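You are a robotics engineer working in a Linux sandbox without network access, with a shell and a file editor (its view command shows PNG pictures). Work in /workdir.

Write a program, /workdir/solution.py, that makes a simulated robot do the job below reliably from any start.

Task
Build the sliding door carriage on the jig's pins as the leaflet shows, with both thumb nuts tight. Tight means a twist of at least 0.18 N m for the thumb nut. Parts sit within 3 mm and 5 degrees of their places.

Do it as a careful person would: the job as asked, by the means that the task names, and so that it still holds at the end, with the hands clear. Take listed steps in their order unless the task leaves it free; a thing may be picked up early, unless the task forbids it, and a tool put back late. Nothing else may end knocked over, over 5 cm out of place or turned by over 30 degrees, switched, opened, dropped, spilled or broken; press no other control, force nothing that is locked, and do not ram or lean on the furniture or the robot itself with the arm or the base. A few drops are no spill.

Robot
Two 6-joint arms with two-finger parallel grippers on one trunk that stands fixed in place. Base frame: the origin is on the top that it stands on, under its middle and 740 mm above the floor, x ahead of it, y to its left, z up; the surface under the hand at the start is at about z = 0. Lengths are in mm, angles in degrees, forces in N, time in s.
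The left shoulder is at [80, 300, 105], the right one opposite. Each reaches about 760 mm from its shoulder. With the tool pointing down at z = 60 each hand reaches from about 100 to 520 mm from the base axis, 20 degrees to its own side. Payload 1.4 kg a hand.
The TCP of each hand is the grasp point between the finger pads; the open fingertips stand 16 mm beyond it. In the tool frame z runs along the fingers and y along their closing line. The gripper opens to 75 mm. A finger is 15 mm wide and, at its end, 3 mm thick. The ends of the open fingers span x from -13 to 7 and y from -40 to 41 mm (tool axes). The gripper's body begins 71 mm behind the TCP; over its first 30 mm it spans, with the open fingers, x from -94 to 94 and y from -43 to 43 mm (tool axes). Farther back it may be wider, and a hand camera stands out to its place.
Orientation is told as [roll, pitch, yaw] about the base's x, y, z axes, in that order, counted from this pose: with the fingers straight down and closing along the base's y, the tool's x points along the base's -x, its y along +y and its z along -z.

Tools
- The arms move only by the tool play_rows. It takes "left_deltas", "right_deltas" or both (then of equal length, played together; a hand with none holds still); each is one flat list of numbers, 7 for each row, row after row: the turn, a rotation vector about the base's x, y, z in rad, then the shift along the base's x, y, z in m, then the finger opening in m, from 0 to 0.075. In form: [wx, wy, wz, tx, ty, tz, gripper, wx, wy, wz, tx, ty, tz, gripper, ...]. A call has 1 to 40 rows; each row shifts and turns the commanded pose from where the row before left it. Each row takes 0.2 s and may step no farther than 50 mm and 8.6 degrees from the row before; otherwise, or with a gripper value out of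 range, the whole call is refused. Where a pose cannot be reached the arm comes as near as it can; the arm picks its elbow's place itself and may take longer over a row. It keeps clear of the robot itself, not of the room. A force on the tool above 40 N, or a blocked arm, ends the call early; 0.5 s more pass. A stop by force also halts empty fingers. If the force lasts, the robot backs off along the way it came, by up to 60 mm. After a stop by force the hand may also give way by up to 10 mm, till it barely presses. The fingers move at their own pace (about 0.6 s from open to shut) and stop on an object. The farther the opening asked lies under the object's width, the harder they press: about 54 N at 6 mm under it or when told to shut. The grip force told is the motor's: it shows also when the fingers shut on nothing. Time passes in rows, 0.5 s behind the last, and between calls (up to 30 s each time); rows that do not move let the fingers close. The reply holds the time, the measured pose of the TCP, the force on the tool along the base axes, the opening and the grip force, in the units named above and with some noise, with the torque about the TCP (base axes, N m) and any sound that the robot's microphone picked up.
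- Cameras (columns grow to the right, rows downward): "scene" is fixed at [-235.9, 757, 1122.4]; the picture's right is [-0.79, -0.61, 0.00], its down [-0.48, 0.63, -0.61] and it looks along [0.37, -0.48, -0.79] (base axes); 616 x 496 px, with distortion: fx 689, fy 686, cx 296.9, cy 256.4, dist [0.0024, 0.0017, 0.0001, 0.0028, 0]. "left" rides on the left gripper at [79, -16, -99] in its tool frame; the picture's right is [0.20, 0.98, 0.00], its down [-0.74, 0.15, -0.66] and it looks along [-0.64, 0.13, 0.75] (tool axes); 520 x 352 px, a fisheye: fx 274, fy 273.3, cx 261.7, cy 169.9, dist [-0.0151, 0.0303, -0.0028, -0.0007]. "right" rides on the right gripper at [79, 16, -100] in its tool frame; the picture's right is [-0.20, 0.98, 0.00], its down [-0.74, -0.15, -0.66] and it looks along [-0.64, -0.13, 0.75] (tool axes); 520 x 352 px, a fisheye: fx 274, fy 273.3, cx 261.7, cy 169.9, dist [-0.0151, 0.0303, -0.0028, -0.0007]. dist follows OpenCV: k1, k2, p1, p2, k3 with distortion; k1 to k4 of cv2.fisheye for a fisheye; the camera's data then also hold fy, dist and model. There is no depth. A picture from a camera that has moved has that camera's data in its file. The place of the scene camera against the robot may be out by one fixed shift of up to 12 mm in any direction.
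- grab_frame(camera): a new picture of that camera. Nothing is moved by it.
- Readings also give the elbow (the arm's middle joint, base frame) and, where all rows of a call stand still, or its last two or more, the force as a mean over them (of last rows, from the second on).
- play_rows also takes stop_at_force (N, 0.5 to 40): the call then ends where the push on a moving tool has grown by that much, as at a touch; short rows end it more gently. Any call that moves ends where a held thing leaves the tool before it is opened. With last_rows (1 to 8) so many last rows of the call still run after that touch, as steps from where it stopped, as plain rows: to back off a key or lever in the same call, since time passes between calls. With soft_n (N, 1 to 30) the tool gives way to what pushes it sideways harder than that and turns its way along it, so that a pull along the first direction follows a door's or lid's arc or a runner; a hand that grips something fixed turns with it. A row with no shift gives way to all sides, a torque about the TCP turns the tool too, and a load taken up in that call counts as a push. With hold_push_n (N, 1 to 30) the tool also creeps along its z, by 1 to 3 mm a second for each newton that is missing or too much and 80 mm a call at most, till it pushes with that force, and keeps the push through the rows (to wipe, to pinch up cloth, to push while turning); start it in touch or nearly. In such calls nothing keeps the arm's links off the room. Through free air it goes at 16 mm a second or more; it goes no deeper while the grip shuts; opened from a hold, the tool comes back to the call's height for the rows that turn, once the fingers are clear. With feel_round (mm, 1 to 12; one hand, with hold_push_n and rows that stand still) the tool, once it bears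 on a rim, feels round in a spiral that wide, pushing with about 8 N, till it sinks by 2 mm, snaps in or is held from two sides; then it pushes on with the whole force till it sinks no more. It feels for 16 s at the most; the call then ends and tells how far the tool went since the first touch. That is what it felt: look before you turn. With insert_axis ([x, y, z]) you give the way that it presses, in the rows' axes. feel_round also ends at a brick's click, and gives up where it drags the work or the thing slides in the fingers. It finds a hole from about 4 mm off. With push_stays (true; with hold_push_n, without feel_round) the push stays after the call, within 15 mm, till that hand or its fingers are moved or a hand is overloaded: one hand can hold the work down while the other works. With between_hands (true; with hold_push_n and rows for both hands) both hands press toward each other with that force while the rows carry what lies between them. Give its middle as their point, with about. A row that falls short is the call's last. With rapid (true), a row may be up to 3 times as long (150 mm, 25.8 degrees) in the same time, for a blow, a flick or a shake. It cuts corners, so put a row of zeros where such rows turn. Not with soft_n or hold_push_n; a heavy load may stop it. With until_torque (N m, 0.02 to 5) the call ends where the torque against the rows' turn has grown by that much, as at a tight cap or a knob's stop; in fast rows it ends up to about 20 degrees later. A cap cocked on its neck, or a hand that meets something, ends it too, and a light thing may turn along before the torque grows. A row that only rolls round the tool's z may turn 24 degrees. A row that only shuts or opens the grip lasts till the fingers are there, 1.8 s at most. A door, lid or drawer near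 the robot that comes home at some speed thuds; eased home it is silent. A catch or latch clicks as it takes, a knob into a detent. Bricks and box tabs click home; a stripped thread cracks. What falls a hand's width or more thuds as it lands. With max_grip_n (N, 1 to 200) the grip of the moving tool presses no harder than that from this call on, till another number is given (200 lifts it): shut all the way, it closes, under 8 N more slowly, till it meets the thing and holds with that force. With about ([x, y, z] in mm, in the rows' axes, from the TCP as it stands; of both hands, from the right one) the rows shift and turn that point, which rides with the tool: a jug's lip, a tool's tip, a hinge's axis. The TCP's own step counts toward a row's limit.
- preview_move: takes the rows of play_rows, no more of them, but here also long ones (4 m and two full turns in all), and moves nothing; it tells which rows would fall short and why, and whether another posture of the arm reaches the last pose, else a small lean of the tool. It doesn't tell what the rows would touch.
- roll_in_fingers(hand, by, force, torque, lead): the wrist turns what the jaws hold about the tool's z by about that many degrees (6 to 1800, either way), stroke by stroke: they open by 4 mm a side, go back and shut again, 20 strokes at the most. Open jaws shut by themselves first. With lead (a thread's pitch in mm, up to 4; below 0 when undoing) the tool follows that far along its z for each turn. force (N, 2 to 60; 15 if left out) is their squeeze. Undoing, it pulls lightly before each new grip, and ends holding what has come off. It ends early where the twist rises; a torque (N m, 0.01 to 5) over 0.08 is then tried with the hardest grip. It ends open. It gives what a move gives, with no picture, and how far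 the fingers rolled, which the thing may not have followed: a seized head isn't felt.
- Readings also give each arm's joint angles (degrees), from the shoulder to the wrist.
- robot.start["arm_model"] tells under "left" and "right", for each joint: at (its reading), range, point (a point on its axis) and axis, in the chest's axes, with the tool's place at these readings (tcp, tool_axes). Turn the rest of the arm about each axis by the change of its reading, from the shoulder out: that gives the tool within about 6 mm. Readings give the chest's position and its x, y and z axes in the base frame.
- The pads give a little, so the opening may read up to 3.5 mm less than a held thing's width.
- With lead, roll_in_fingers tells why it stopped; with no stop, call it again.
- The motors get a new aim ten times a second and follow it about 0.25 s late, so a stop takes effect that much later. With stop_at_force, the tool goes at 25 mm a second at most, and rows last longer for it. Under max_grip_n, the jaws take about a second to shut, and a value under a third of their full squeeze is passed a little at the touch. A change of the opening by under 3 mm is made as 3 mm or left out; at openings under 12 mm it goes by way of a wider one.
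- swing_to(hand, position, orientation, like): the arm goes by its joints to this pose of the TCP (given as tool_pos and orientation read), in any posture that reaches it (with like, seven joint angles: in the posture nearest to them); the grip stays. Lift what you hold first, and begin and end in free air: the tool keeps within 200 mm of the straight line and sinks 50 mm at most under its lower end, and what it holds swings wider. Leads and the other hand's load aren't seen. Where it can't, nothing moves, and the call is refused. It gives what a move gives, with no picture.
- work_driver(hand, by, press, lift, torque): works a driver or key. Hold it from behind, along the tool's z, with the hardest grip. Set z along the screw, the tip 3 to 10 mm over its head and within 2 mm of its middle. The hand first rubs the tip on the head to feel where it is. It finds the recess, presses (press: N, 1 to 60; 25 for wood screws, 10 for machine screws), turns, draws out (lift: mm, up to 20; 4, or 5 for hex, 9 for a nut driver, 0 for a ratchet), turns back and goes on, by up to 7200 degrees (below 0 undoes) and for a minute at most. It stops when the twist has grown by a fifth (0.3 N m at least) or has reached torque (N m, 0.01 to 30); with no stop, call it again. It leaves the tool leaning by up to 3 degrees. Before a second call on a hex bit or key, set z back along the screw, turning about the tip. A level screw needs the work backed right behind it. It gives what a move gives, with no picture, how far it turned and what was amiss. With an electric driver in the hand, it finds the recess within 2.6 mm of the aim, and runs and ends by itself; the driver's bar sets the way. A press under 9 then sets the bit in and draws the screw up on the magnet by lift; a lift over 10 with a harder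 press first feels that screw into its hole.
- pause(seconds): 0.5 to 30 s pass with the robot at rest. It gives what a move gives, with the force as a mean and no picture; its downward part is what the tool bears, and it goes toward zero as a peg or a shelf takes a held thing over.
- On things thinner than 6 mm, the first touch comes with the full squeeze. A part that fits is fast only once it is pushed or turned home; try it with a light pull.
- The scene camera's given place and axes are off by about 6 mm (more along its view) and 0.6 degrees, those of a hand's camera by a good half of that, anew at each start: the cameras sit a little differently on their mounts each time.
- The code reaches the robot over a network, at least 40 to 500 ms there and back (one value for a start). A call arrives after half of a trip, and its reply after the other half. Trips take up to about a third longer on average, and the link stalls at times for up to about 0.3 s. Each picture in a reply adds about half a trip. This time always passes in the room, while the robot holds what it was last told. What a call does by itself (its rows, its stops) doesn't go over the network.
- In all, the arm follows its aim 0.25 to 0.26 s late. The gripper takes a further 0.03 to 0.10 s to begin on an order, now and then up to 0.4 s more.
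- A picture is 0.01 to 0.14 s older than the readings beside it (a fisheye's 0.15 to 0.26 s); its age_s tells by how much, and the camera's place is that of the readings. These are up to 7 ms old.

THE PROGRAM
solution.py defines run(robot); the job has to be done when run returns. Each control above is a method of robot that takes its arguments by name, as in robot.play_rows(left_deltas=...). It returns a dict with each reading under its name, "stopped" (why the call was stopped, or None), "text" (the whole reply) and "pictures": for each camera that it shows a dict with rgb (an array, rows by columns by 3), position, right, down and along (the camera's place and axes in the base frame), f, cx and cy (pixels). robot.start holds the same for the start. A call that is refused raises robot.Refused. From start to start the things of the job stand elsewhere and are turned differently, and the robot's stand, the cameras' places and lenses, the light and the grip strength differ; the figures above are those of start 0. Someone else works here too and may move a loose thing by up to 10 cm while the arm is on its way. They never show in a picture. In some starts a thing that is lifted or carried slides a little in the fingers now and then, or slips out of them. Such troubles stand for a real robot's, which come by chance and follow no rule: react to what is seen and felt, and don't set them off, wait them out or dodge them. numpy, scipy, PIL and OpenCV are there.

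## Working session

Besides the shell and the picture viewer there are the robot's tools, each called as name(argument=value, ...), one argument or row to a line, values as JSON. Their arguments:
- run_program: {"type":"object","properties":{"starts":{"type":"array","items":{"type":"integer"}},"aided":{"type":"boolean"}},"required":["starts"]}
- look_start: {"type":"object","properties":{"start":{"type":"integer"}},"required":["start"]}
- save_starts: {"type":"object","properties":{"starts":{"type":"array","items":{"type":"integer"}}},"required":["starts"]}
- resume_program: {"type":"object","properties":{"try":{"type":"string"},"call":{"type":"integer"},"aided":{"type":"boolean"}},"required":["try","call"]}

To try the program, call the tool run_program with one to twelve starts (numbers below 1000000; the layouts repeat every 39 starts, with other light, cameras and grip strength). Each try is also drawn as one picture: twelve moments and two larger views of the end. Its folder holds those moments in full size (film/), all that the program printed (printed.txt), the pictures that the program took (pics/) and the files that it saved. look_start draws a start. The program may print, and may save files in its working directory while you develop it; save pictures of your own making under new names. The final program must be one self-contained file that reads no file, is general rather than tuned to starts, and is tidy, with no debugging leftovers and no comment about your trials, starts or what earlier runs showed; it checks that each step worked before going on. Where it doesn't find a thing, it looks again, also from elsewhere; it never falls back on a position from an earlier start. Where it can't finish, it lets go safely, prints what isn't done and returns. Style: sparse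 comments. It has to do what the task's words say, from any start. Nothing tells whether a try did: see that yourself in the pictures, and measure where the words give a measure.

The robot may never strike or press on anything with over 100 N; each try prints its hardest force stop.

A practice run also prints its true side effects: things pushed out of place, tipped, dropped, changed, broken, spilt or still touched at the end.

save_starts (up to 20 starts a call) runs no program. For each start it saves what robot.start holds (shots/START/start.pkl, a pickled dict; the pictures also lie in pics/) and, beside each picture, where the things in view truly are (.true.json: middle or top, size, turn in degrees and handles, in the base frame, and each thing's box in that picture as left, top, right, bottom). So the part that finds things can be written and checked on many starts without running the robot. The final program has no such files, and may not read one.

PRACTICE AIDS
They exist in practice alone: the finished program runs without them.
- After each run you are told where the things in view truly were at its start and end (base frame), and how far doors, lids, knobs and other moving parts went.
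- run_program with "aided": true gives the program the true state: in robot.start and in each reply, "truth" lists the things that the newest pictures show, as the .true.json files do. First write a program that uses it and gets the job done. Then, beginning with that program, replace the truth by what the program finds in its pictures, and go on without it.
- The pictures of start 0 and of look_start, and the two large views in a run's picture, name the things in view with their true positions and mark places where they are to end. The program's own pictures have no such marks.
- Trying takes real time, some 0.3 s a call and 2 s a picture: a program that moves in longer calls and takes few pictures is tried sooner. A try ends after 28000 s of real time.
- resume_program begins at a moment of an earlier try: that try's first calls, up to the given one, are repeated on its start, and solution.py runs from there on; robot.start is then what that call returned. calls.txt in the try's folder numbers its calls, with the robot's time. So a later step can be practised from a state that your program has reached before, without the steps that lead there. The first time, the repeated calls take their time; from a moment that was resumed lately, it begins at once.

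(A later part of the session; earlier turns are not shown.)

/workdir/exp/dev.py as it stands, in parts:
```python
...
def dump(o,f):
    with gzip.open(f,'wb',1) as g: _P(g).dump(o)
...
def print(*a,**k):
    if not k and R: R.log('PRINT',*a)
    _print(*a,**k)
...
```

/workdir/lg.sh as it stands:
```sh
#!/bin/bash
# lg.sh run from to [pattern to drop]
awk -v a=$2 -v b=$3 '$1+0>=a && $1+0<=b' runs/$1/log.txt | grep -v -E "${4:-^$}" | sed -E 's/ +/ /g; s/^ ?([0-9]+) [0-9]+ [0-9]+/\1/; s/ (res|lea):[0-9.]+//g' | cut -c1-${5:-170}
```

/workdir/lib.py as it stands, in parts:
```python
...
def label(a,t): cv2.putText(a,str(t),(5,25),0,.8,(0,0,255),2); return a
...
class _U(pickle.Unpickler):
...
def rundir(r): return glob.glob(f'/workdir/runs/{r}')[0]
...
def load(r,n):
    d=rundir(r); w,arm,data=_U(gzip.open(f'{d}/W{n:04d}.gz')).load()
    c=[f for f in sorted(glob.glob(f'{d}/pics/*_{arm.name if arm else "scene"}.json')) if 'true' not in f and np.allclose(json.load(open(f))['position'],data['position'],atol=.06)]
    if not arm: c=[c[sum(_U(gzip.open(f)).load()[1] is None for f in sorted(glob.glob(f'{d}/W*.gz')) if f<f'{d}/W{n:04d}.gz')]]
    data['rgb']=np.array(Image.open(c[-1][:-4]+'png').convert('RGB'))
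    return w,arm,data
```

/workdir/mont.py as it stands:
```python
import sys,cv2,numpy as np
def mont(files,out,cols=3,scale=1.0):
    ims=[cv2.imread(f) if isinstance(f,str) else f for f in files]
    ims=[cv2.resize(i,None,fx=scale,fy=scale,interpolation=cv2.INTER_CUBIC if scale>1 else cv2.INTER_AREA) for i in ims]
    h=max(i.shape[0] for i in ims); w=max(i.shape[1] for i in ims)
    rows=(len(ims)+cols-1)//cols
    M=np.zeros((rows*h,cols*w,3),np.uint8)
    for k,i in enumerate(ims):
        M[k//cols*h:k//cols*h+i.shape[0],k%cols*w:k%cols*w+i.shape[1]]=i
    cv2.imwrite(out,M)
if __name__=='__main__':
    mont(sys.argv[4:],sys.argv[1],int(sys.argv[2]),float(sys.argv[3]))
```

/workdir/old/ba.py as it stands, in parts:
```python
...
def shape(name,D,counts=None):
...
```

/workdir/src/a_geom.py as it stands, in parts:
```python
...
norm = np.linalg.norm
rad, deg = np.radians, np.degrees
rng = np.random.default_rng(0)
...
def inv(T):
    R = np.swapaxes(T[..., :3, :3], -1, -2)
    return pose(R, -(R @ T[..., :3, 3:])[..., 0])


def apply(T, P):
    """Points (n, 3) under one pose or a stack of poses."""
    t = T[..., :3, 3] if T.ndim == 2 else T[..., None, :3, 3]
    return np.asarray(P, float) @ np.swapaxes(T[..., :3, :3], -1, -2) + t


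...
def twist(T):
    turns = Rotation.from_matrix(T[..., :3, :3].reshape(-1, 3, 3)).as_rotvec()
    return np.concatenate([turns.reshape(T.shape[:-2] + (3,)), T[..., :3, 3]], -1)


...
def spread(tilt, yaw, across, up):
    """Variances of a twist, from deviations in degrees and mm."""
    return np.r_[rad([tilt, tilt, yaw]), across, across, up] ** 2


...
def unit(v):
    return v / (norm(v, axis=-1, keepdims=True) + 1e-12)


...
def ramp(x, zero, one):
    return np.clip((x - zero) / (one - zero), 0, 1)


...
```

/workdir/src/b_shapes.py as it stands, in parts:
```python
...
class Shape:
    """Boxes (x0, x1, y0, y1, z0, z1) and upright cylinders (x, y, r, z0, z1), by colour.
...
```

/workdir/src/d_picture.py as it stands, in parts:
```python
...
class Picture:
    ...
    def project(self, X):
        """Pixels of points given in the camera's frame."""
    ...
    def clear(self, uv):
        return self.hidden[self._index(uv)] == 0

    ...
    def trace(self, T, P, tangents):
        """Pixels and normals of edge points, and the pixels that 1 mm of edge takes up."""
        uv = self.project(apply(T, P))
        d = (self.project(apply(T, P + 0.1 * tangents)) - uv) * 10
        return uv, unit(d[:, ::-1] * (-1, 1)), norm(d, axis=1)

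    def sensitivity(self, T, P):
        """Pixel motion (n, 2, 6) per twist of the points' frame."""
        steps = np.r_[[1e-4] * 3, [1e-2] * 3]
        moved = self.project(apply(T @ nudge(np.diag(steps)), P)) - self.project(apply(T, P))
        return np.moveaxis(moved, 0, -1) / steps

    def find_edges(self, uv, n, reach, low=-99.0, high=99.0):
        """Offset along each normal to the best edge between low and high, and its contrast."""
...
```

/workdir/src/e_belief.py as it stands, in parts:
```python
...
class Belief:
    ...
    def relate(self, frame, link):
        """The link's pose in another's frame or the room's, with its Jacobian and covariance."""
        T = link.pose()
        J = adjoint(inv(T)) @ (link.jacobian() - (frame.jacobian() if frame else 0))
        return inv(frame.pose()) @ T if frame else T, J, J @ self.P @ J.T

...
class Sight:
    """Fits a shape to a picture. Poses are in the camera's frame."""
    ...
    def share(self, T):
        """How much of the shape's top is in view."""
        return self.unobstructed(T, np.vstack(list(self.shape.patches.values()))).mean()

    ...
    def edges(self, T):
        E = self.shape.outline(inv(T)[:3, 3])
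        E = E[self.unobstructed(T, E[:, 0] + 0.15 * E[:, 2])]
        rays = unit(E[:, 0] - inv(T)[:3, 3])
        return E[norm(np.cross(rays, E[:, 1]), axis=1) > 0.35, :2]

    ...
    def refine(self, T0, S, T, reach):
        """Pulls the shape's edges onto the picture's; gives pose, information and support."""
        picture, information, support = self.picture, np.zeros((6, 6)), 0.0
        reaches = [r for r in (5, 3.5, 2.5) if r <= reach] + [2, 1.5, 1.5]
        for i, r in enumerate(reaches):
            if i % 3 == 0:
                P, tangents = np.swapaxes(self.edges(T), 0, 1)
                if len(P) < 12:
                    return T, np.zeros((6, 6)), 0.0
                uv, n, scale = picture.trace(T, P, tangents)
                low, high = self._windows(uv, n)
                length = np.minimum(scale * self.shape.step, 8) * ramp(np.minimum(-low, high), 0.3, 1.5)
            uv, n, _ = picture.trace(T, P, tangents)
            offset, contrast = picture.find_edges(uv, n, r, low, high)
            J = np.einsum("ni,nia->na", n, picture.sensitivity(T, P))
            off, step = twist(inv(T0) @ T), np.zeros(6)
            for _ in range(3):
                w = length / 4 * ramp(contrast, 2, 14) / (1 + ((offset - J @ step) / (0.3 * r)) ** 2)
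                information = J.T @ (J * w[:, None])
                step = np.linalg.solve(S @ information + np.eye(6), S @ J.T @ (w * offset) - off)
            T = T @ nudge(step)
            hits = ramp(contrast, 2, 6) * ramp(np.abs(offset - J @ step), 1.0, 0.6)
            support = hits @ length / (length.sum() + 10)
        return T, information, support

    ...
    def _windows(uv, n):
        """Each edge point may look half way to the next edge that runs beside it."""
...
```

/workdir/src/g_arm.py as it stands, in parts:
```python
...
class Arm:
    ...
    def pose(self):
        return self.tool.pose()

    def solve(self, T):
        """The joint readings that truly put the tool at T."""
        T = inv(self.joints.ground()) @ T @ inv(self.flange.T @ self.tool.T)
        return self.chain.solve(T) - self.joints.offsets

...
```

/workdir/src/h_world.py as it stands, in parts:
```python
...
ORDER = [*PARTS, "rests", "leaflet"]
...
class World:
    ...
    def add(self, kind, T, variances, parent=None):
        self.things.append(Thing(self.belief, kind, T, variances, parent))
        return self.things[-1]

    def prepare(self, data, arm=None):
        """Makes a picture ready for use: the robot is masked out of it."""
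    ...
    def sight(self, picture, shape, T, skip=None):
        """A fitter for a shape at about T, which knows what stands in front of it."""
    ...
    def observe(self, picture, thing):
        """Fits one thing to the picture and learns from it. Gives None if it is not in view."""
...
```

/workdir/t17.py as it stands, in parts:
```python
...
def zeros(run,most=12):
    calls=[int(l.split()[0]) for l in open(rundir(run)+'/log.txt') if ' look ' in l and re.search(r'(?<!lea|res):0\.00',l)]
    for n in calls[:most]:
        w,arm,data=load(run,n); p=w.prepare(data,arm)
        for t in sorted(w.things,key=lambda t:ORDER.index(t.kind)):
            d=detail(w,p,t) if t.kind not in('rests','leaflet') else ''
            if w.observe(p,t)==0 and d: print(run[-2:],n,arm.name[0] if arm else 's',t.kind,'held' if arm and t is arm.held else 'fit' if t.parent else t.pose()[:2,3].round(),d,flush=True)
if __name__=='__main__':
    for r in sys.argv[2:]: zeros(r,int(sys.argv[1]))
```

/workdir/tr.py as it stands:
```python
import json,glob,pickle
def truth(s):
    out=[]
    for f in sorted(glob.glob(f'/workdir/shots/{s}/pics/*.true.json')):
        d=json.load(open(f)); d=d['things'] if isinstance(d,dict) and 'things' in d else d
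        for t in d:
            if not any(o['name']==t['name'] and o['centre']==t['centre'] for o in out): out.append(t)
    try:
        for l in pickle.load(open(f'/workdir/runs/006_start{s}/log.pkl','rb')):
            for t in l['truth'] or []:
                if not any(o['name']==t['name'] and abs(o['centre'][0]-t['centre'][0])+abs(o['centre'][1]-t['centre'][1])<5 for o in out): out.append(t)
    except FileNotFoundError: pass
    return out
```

```bash
cd /workdir; grep -E 'nut:0.00|PUT nut' runs/014_start1/log.txt | head -4 | cut -c1-120; a=$(grep 'PUT nut' runs/014_start1/log.txt | head -1 | awk '{print $1}'); ./lg.sh 014_start1 $((a-20)) $a '' 150; ls runs/014_start1/L04[7-9]*.jpg runs/014_start1/L050*.jpg | xargs -n1 basename | tr '\n' ' '; echo;  ./lg.sh 014_start5 365 383 '' 150
```

```text
   0     0    4 look s lea:0.98 jig:0.91 bar:0.89 wip:0.91 buf:0.86 whe:0.82 whe:0.87 nut:0.00 
  21    58    8 look r jig:0.93 nut:0.00 bus:0.58 res:0.90 lea:0.98 
  32    99   12 look s jig:0.94 bar:0.82 blo:0.86 wip:0.91 buf:0.85 whe:0.78 whe:0.86 nut:0.00 res:0.89 lea:0.98 
  89   218   17 look r jig:0.78 fra:0.66 wip:0.92 whe:0.75 nut:0.00 bus:0.72 held [ 0.3   0.39  0.24 -0.3  -0.16 -0.82]
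461 at [ 0.12 -0.17 8.01] lag [-0.02 7.75 17.53] F [0.2 0.9 4.2] w 26.9 10
462 at [-0.19 0.33 7.71] lag [-0.32 8.25 17.23] F [ 0.8 -0.2 6. ] w 26.9 10
463 at [-0.19 0.32 7.66] lag [-0.32 8.25 17.23] F [0.2 0.3 4.9] w 26.9 10
464 look r jig:0.87 fra:0.61 bar:0.65 blo:0.77 whe:0.63 nut:0.57 held [ 2.43 -33.45 -0.22 -5.77 0. -1.18]
465 at [-1.55 -0.72 9.45] lag [-1.02 6.05 6.43] F [-0.2 0.7 1.1] w 26.9 3
466 look r jig:0.89 fra:0.62 bar:0.69 blo:0.76 whe:0.53 nut:0.57 held [ 2.46 -33.48 -0.21 -5.78 -0.01 -1.18]
467 at [-0.55 -0.4 8.88] lag [-1.58 5.7 7.3 ] F [-1.3 -0.4 2. ] w 26.9 1
468 at [-0.54 -0.38 9.05] lag [-2.14 5.34 8.37] F [-1.7 0.4 2. ] w 26.9 1
469 at [-0.34 -0.48 8.98] lag [-2.5 4.88 9.34] F [-1.1 0.2 1.9] w 26.9 1
470 at [-0.01 -0.37 8.58] lag [-2.46 4.82 10.01] F [-1. -0.9 2.6] w 26.9 1
471 at [-0.01 -0.56 8.48] lag [-2.5 4.26 10.52] F [-1.7 -1.4 2.6] w 26.9 1
472 at [-0.01 -0.25 8.39] lag [-2.54 4. 10.93] F [ 0.6 -1.4 2.4] w 26.9 1
472 descended [-0.1 -0.45 0.49] [-0.01 -0.25 0.39]
473 at [ 0.63 -0.41 7.37] lag [-1.87 3.81 17.34] F [ 0.2 -2.1 6. ] w 26.9 3
474 at [ 1.3 -1.15 6.94] lag [-1.17 3.31 16.94] F [ 1.1 -2.5 5. ] w 26.9 10
475 at [ 2.07 -1.64 6.74] lag [-0.37 3.01 16.74] F [ 0.7 -2.5 5.1] w 26.9 10
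476 at [ 2.96 -2.47 2.15] lag [ 0.53 2.31 12.24] F [ 2. -1.3 5.8] w 26.9 10
476 home
477 at [ 3.06 -2.51 1.75] lag [ 0.57 2.34 14.89] F [ 0.4 -2.8 6.6] w 26.9 1
478 at [ 2.66 -2.5 2.24] lag [ 0.17 2.34 12.39] F [ 0.4 -2. 4.5] w 26.9 1
478 homed 1.7
479 grip 43.9 -> 43.8 [ 0.3 -0.9 1.4] 0.1
481 look r jig:0.92 fra:0.65 bar:0.71 blo:0.73 buf:0.57 whe:0.59 nut:0.00 
481 PUT nut [43. 0. 38.] tilt 0.0 yaw 45.0
481 plan nut 1.53 right [ 67.5 217.2 0. ] tilt 0 w28/44 seat [-43. 0. 38.]
L0481.jpg L0484.jpg L0487.jpg L0490.jpg L0495.jpg L0497.jpg L0499.jpg L0500.jpg L0502.jpg L0504.jpg 
365 look l jig:0.92 fra:0.79 bar:0.89 wip:0.85 buf:0.60 whe:0.81 nut:0.63 nut:0.67 held [ 0.15 0.76 -0. -0.2 0.06 -0.07]
367 descended [0.35 0.13 0.25] [-0.62 -0.24 0.66]
368 look l jig:0.90 bar:0.84 wip:0.88 buf:0.00 whe:0.85 nut:0.66 nut:0.65 held [ 0.2 0.77 -0. -0.18 0.06 -0.08]
368 insert nut 6
369 at [-0.07 -0.77 9.31] lag [ 0. -0.11 -0.26] F [ 0.9 -0.6 -0.1] w 26.5 1
370 at [-0.36 -0.31 6.79] lag [-0.33 -0.43 -1.46] F [ 2. -1.3 0.1] w 26.5 1
371 at [-0.46 -0.21 6.61] lag [-0.77 -0.68 -1.7 ] F [ 1.3 -1.2 -0.2] w 26.2 1
372 at [0.02 0.44 6.79] lag [-0.71 -0.23 -1.56] F [ 0.7 -1.9 -0.1] w 26.2 1
373 at [0.02 0.54 6.59] lag [-0.67 0.28 -1.83] F [-0.8 -0.5 0.3] w 26.2 1
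374 at [-0.27 -0.06 6.78] lag [-0.92 0.2 -1.7 ] F [ 0.8 -0.4 0.6] w 26.2 1
374 descended [0.38 0.21 0.05] [-0.27 -0.06 -1.22]
375 at [ 0.25 -1.03 0.7 ] lag [-0.63 -0.83 -1.98] F [ 1.4 -0.8 2.7] w 26.2 2
375 home
376 at [ 0.15 -1.02 0.48] lag [-0.67 -0.85 0.82] F [ 2.2 -1.9 2.8] w 26.2 1
377 at [-0.14 -0.72 0.4 ] lag [-0.97 -0.55 -2.28] F [ 0.5 0.7 -0.2] w 26.2 1
377 homed 0.5
378 grip 43.5 -> 43.2 [-0.3 -0.2 -0.6] 0.0
380 look l jig:0.87 fra:0.83 bar:0.88 blo:0.82 wip:0.89 buf:0.80 whe:0.87 whe:0.78 nut:0.54 nut:0.66 
380 PUT nut [-42.62 0.13 38.16] tilt 0.3 yaw 30.0
380 plan nut 0.42 right [475.8 -78.5 -0.1] tilt 0 w28/38 seat [43. 0. 38.]
```

```bash
cd /workdir; ./lg.sh 014_start1 440 460 '' 150; ls runs/014_start1/L04[4-6]*.jpg | xargs -n1 basename | tr '\n' ' '; python3 mont.py v/m.png 3 0.68 runs/014_start5/L0380.jpg runs/014_start5/L0397.jpg runs/014_start5/L0402.jpg $(ls runs/014_start1/L04[4-6]*.jpg | tail -4 | head -2) runs/014_start1/L0481.jpg
```

```text
440 at [-0.36 -0.02 9.14] lag [-1.07 0.47 4.45] F [-0.7 -0.2 0.2] w 26.9 1
441 at [-0.26 0.07 9.13] lag [-1.38 0.6 5.62] F [-0.8 0.1 0.9] w 26.9 1
442 at [-0.16 0.28 9.03] lag [-1.58 0.92 6.68] F [-0.4 0.4 0.8] w 26.9 1
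443 at [-0.19 -0.11 8.82] lag [-1.78 1.05 7.55] F [-0.8 0.4 1.7] w 26.9 1
444 at [ 0.1 -0.14 8.73] lag [-1.7 1.03 8.3 ] F [ 0.1 -0.4 2.8] w 26.9 1
445 at [ 0.1 -0.05 8.72] lag [-1.63 1.11 9.06] F [0.1 0.9 2. ] w 26.9 1
446 at [0.18 0.53 8.63] lag [-1.45 1.89 9.71] F [ 1.3 -0.4 3.5] w 26.9 1
447 at [0.18 0.11 8.63] lag [-1.28 2.17 10.36] F [0.2 0.2 3. ] w 26.9 1
447 descended [ 0.87 0.09 -0.16] [0.18 0.11 0.63]
448 at [-0.29 1.35 8.36] lag [-1.53 3.9 17.7 ] F [ 0.3 -0.7 4.8] w 26.9 3
449 at [-0.45 1.97 8. ] lag [-1.63 4.7 17.3 ] F [0.4 1.2 5.7] w 26.9 10
450 at [-0.26 2.7 7.75] lag [-1.43 5.5 17.1 ] F [ 1. -0.4 4.6] w 26.9 10
451 at [-0.16 2.97 7.69] lag [-1.33 5.8 17.1 ] F [ 0.6 -0.6 5.1] w 26.9 10
452 look r jig:0.91 fra:0.64 bar:0.70 blo:0.81 whe:0.73 nut:0.60 held [ 2.28 -33.4 -0.27 -5.76 0.06 -1.18]
453 at [-0.83 2.09 9.17] lag [-1.73 4.4 5.9 ] F [-0.1 0.9 1.9] w 26.9 3
454 look r jig:0.91 fra:0.71 bar:0.73 blo:0.75 whe:0.72 nut:0.61 held [ 2.36 -33.43 -0.24 -5.77 0.03 -1.19]
455 at [0.94 0.86 8.93] lag [-0.63 5.53 7.06] F [1.2 1.1 2.1] w 26.9 1
456 at [0.05 0.87 8.88] lag [-0.54 6.53 8.06] F [0.6 0.8 3.9] w 26.9 1
457 at [0.07 0.38 8.97] lag [-0.43 7.03 9.09] F [1.6 0.3 2.6] w 26.9 1
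458 at [0.07 0.27 8.77] lag [-0.39 7.35 9.87] F [0.4 1.2 3.6] w 26.9 1
459 at [0.18 0.28 8.68] lag [-0.26 7.67 10.55] F [0.2 0.8 4.9] w 26.9 1
459 descended [ 0.05 -0.31 0.12] [0.18 0.28 0.68]
460 at [ 0.68 -0.02 8.09] lag [ 0.48 7.85 17.63] F [1.9 0.8 5.4] w 26.9 3
L0452.jpg L0454.jpg L0464.jpg L0466.jpg 
```

View /workdir/v/m.png

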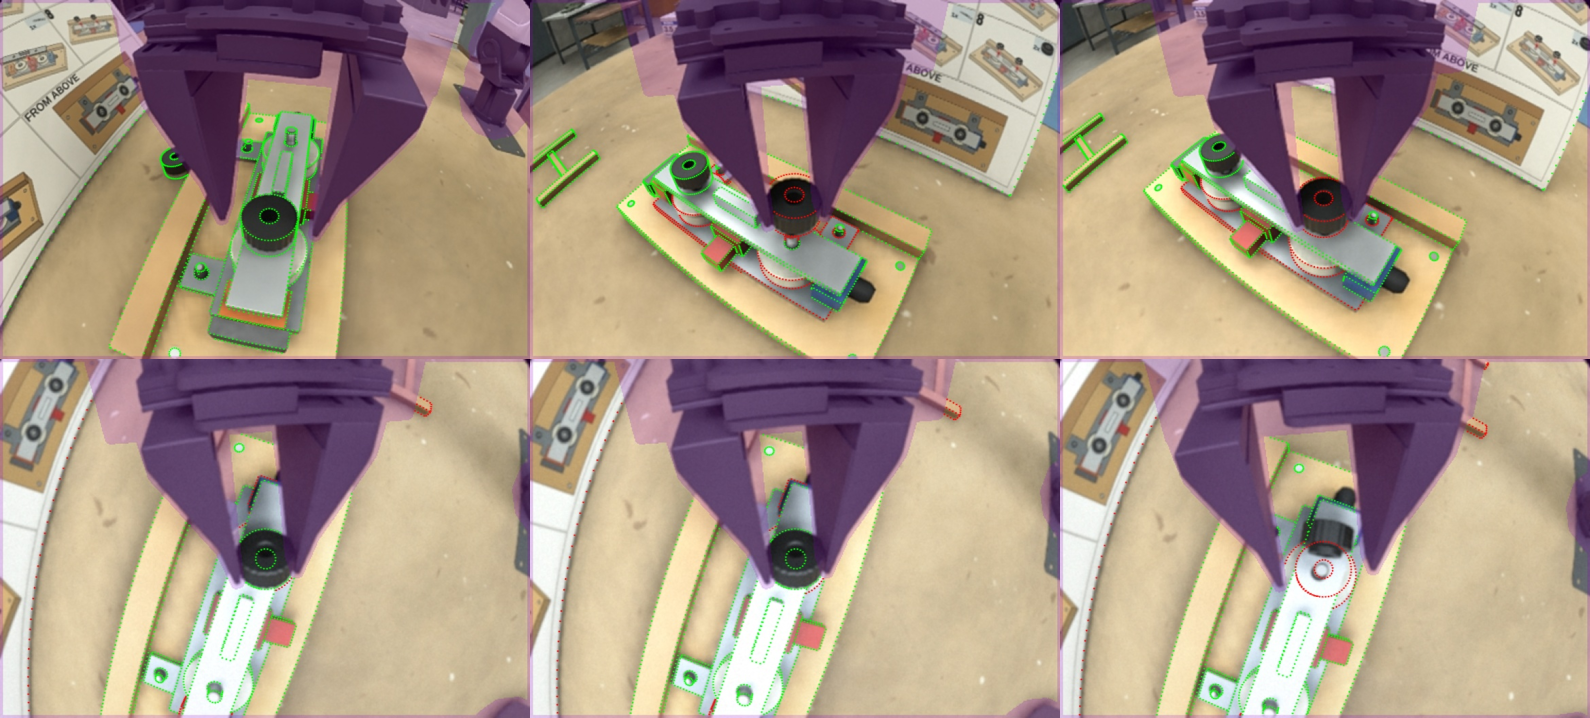

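```bash
cd /workdir; export OMP_NUM_THREADS=1 OPENBLAS_NUM_THREADS=1; ./lg.sh 014_start1 415 439 ' at ' 150; cat > t18.py <<'E'
from lib import *
def zoom(w,p,t,s=5,r=48,gain=1.6,over=True):
    T=inv(p.camera.pose())@t.pose(); c=p.project(apply(T,t.shape.centre)); x0,y0=(c-r).astype(int)
    a=np.pad(p.rgb,((200,200),(200,200),(0,0)))[y0+200:y0+200+2*r,x0+200:x0+200+2*r,::-1]
    a=cv2.resize((255*(a/255)**(1/gain)).astype(np.uint8),None,fx=s,fy=s,interpolation=cv2.INTER_CUBIC)
    if over:
        for u,v in p.project(apply(T,w.sight(p,t.shape,T,t).edges(T)[:,0]))-(x0,y0): cv2.circle(a,(int((u+.5)*s),int((v+.5)*s)),1,(0,255,0),-1)
    return cv2.rotate(a,cv2.ROTATE_180)
if __name__=='__main__':
    out=[]
    for a in sys.argv[1:]:
        r,n=a.split(':'); w,arm,d=load(r,int(n)); p=w.prepare(d,arm); out.append(label(zoom(w,p,arm.held,4),n))
    mont(out,'v/m.png',4,1)
E
python3 t18.py 014_start5:394 014_start5:397 014_start5:402 014_start5:368 $(ls runs/014_start1/W04[23]*.gz | tail -3 | sed -E 's/runs\/(.*)\/W0(.*).gz/\1:\2/') 014_start1:452
```

```text
417 homed 0.2
418 grip 24.3 -> 24.1 [0.4 0.6 0.2] 0.0
420 look r jig:0.89 bar:0.85 blo:0.80 whe:0.48 nut:0.00 
420 PUT bar [-0.09 0.66 27.18] tilt 0.1 yaw -0.0
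420 CHECKPOINT nut
420 plan nut 0.19 right [ 360. -488.7 0. ] tilt 0 w28/44 seat [43. 0. 38.]
422 look r nut:0.55 
422 plan nut 0.09 right [ 360.1 -488.8 0. ] tilt 0 w28/44 seat [43. 0. 38.]
424 look r nut:0.62 
427 descended [ 0.01 -0.06 0.28] [-0.03 0.47 -0.29]
428 grip 20.0 -> 26.9 [ 1.5 -0.4 1.4] 51.2
430 look r nut:0.00 held [0. 0. 0. 0. 0. 0.]
432 look r jig:0.89 fra:0.64 bar:0.70 blo:0.72 whe:0.61 nut:0.59 held [ 2.08 -33.28 -0.32 -5.66 0.15 -1.22]
436 descended [ 0.09 -0.22 -0.1 ] [0.77 0.04 0.6 ]
437 look r jig:0.90 fra:0.69 bar:0.68 blo:0.77 whe:0.69 nut:0.54 held [ 2.19 -33.39 -0.29 -5.69 0.11 -1.25]
437 insert nut 6
```

View /workdir/v/m.png

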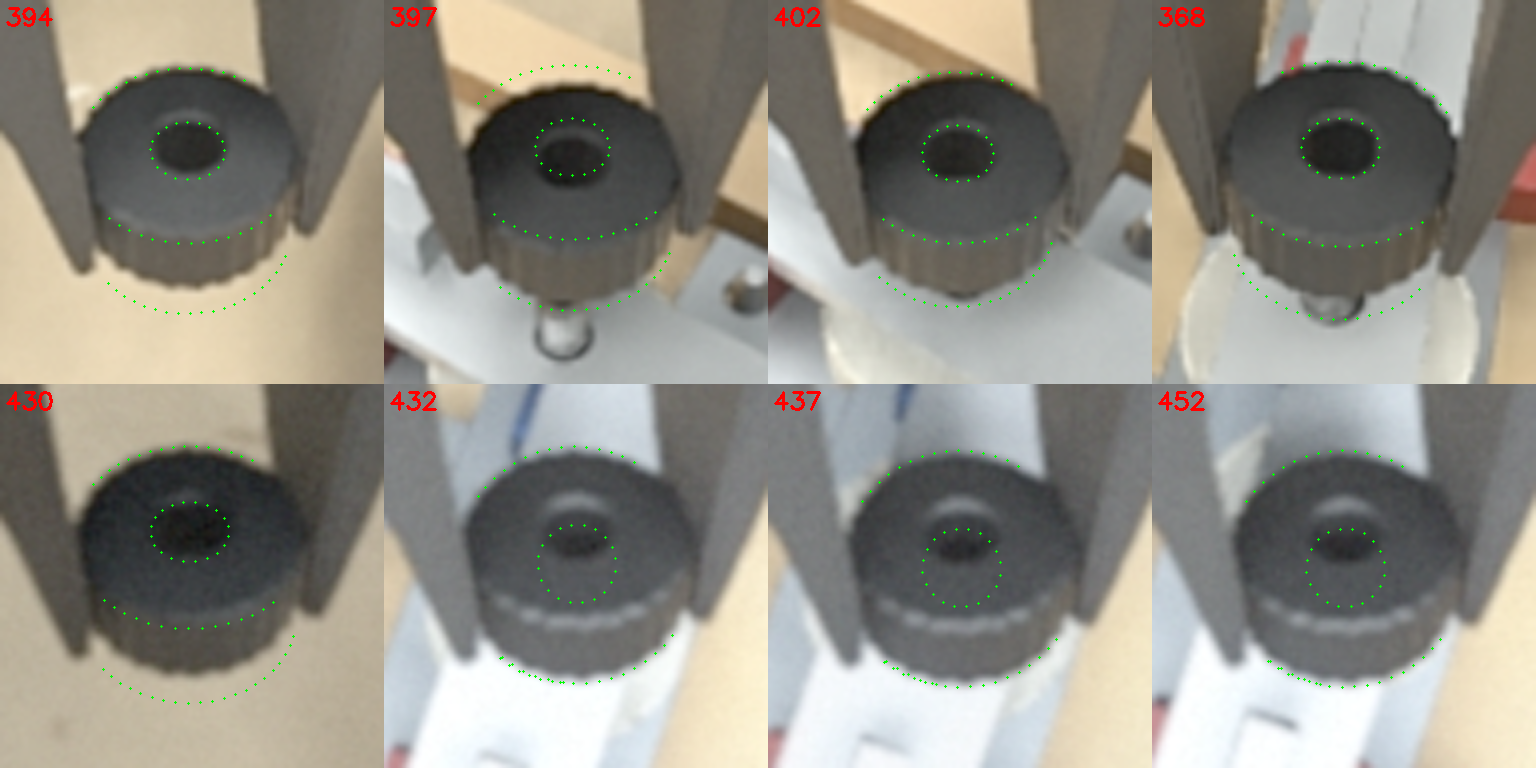

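```bash
cd /workdir; export OMP_NUM_THREADS=1 OPENBLAS_NUM_THREADS=1; cat > t19.py <<'E'
from t18 import *
from lib import _U
def index(runs):
    rows=[]
    for r in runs:
        for f in sorted(glob.glob(rundir(r)+'/W*.gz')):
            w,arm,d=_U(gzip.open(f)).load()
            if not arm: continue
            for i,t in enumerate(w.things):
                if t.kind in('rests','leaflet'): continue
                T=inv(arm.camera.pose())@t.pose(); c=apply(T,t.shape.centre); uv=arm.lens.project(c)
                if c[2]>0 and arm.lens.clear(uv) or t is arm.held:
                    e=unit(inv(T)[:3,3]-t.shape.centre); rows.append((r,int(f[-7:-3]),i,t.kind,'held' if t is arm.held else 'fit' if t.parent else 'loose',norm(c),deg(np.arcsin(e[2]))))
    return rows
if __name__=='__main__':
    rows=index(['014_start%d'%s for s in range(8)]); pickle.dump(rows,open('idx.pkl','wb'))
    out=[]
    for kind in('nut','bush'):
        R=sorted([r for r in rows if r[3]==kind and r[5]<200],key=lambda r:r[6]+r[5]/8); seen=set()
        for r in R:
            if (r[0],r[2]) in seen or len(seen)>4: continue
            seen.add((r[0],r[2])); w,arm,d=load(r[0],r[1]); p=w.prepare(d,arm); t=w.things[r[2]]
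            out.append(label(zoom(w,p,t,4,38),'%s %d %s %.0f'%(r[0][-1],r[1],r[4],r[6])))
    mont(out,'v/m.png',5,1)
E
python3 t19.py
```

```text
(no output)
```

View /workdir/v/m.png

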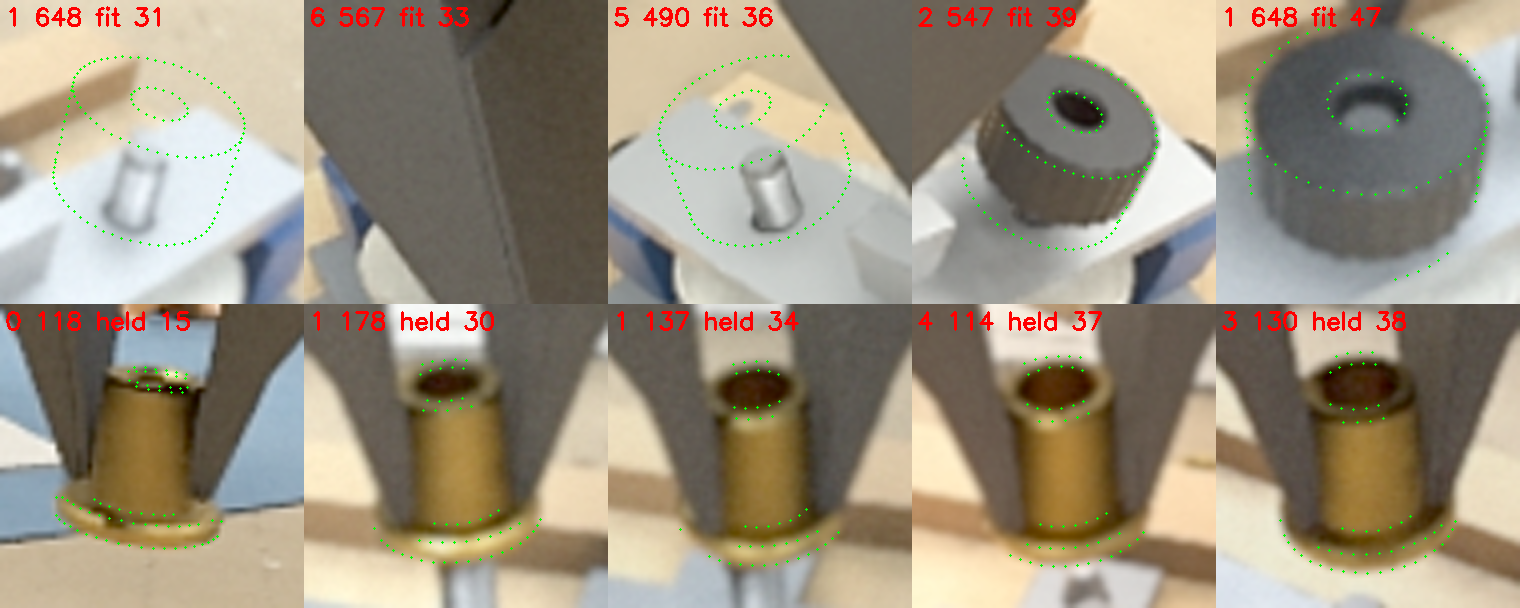

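```bash
cd /workdir; export OMP_NUM_THREADS=1 OPENBLAS_NUM_THREADS=1; cat > t20.py <<'E'
from t18 import *
rows=pickle.load(open('idx.pkl','rb'))
def samples(kind,n=70):
    f='smp_%s.pkl'%kind
    if os.path.exists(f): return pickle.load(open(f,'rb'))
    R=[r for r in rows if r[3]==kind and r[5]<190 and r[4]!='fit' and not(r[0][-1]=='1' and 428<r[1]<482)]; out=[]
    for k in rng.permutation(len(R)):
        r=R[k]; w,arm,d=load(r[0],r[1]); p=w.prepare(d,arm); t=w.things[r[2]]
        for o in sorted(w.things,key=lambda t:ORDER.index(t.kind)):
            if o is not t: w.observe(p,o)
        T,J,S=w.belief.relate(p.camera,t); S=S+np.diag(spread(.2,.1,.5,.2)); s=w.sight(p,t.shape,T,t)
        fit,_,sup=s.fit(T,S)
        if sup>.35 and s.share(T)>.35:
            p._ridges={}; p.camera=None; out.append((p,[(sh,To) for sh,To in s.others],T,S,fit,r))
        if len(out)>=n: break
    pickle.dump(out,open(f,'wb')); return out
def joint(kind,make,x,rings):
    D=samples(kind); x=np.array(x,float); Ts=[d[4] for d in D]
    for it in range(7):
        sh=make(*x); H=np.eye(len(x))*2; g=np.zeros(len(x)); st={}; sups=[]
        RZ=np.array(rings(*x)); dRZ=np.array([np.array(rings(*(x+e)))-RZ for e in np.eye(len(x))])
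        for i,(p,oth,T0,S,_,r) in enumerate(D):
            s=Sight(p,sh,oth); T,_,sup=s.refine(T0,S,Ts[i],2.5); Ts[i]=T; sups.append(sup)
            P,tg=np.swapaxes(s.edges(T),0,1); uv,n,sc=p.trace(T,P,tg); lo,hi=s._windows(uv,n); off,con=p.find_edges(uv,n,2,lo,hi)
            J=np.einsum('ni,nia->na',n,p.sensitivity(T,P)); er=unit(P*(1,1,0)); rz=np.c_[norm(P[:,:2],axis=1),P[:,2]]
            k=cdist(rz,RZ).argmin(1); vert=np.abs(tg[:,2])>.5; k[vert]=np.abs(rz[vert,:1]-RZ[:,0]).argmin(1)
            Jr=(J[:,3:]*er).sum(1); K=(Jr*dRZ[:,k,0]+J[:,5]*dRZ[:,k,1]).T
            w=ramp(con,2,14)/(1+(off/.7)**2)*.5
            A=J.T@(J*w[:,None])+np.linalg.inv(S); B=J.T@(K*w[:,None]); b=J.T@(w*off)-np.linalg.solve(S,twist(inv(T0)@T))
            H+=K.T@(K*w[:,None])-B.T@np.linalg.solve(A,B); g+=K.T@(w*off)-B.T@np.linalg.solve(A,b)
            near=er@unit(inv(T)[:3,3]*(1,1,0))>0
            for a,nn,v,o,c,jr in zip(k,near,vert,off,con,Jr): st.setdefault((a,'v' if v else 'near' if nn else 'far'),[]).append((o*np.sign(jr),c))
        x=x+np.linalg.solve(H,g)
    print(kind,x,'sup',np.percentile(sups,[5,25,50]))
    for k,v in sorted(st.items()): v=np.array(v); ok=v[:,1]>4; print('  ',RZ[k[0]],k[1],len(v),'found %.2f'%ok.mean(),'off',np.percentile(v[ok,0],[15,50,85]),'con %.0f'%np.median(v[ok,1]))
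if __name__=='__main__':
  if sys.argv[1]=='nut':
    joint('nut',lambda r,z0,z1,b:Shape({'black':[(0,0,r,z0,z1),(0,0,7,0,z0)]},bores=[(0,0,b,z1)],step=1.5),[14,5,16,4.6],lambda r,z0,z1,b:[(r,z0),(r,z1),(b,z1),(7,0),(7,z0)])
    joint('wheel',lambda r,z0,z1,b:Shape({'white':[(0,0,r,z0,z1)]},bores=[(0,0,b,z1)]),[22,0,15,7.6],lambda r,z0,z1,b:[(r,z0),(r,z1),(b,z1)])
  else:
    joint('bush',lambda R,z0,h,r,z1,b:Shape({'brass':[(0,0,R,z0,h),(0,0,r,h,z1)]},bores=[(0,0,b,z1)],step=1.5),[11,0,2.2,7,18.7,5],lambda R,z0,h,r,z1,b:[(R,z0),(R,h),(r,h),(r,z1),(b,z1)])
E
(python3 t20.py nut > o1.txt 2>&1 & python3 t20.py bush > o2.txt 2>&1; wait); cat o1.txt o2.txt
```

```text
nut [13.87  4.68 16.1   4.54] sup [0.63 0.76 0.81]
   [13.87  4.68] far 1 found 1.00 off [0.4 0.4 0.4] con 63
   [13.87  4.68] near 1093 found 0.97 off [-0.22 -0.    0.23] con 42
   [13.87  4.68] v 318 found 1.00 off [0.01 0.17 0.35] con 39
   [13.87 16.1 ] far 1140 found 1.00 off [-0.23 -0.03  0.2 ] con 55
   [13.87 16.1 ] near 1068 found 0.82 off [-1.91 -0.13  0.35] con 11
   [ 4.54 16.1 ] far 475 found 0.93 off [-0.54 -0.25  0.87] con 14
   [ 4.54 16.1 ] near 469 found 0.98 off [-0.35  0.03  0.45] con 16
wheel [21.97  2.02 14.86  7.65] sup [0.66 0.81 0.86]
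   [21.97  2.01] near 1987 found 0.95 off [-0.49 -0.01  0.38] con 20
   [21.97 14.86] far 2079 found 1.00 off [-0.42  0.02  0.37] con 34
   [21.97 14.86] near 1946 found 0.99 off [-0.4  -0.    0.34] con 38
   [ 7.65 14.86] far 865 found 0.98 off [-0.46 -0.1   1.47] con 38
   [ 7.65 14.86] near 885 found 1.00 off [-0.45  0.06  0.59] con 54
bush [10.79 -0.16  3.24  7.04 18.79  4.61] sup [0.49 0.62 0.69]
   [10.8  -0.14] far 11 found 1.00 off [-0.79  0.56  1.08] con 30
   [10.8  -0.14] near 1204 found 0.98 off [-0.24  0.08  0.51] con 33
   [10.8  -0.14] v 102 found 0.97 off [-1.03  0.36  0.93] con 27
   [10.8   3.21] far 338 found 0.98 off [-0.98  0.02  0.59] con 21
   [10.8   3.21] near 1020 found 0.87 off [-1.18 -0.55  0.56] con 31
   [7.04 3.21] far 27 found 1.00 off [-1.26  0.07  0.44] con 22
   [7.04 3.21] near 670 found 0.91 off [-0.43  0.09  0.45] con 19
   [7.04 3.21] v 526 found 0.93 off [-0.53 -0.    0.45] con 25
   [ 7.04 18.79] far 633 found 0.91 off [-0.37  0.08  0.51] con 37
   [ 7.04 18.79] near 624 found 0.86 off [-1.14 -0.08  0.57] con 26
   [ 4.62 18.79] far 507 found 0.75 off [-0.71 -0.21  0.53] con 42
   [ 4.62 18.79] near 513 found 0.89 off [-0.59  0.05  0.99] con 45
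```

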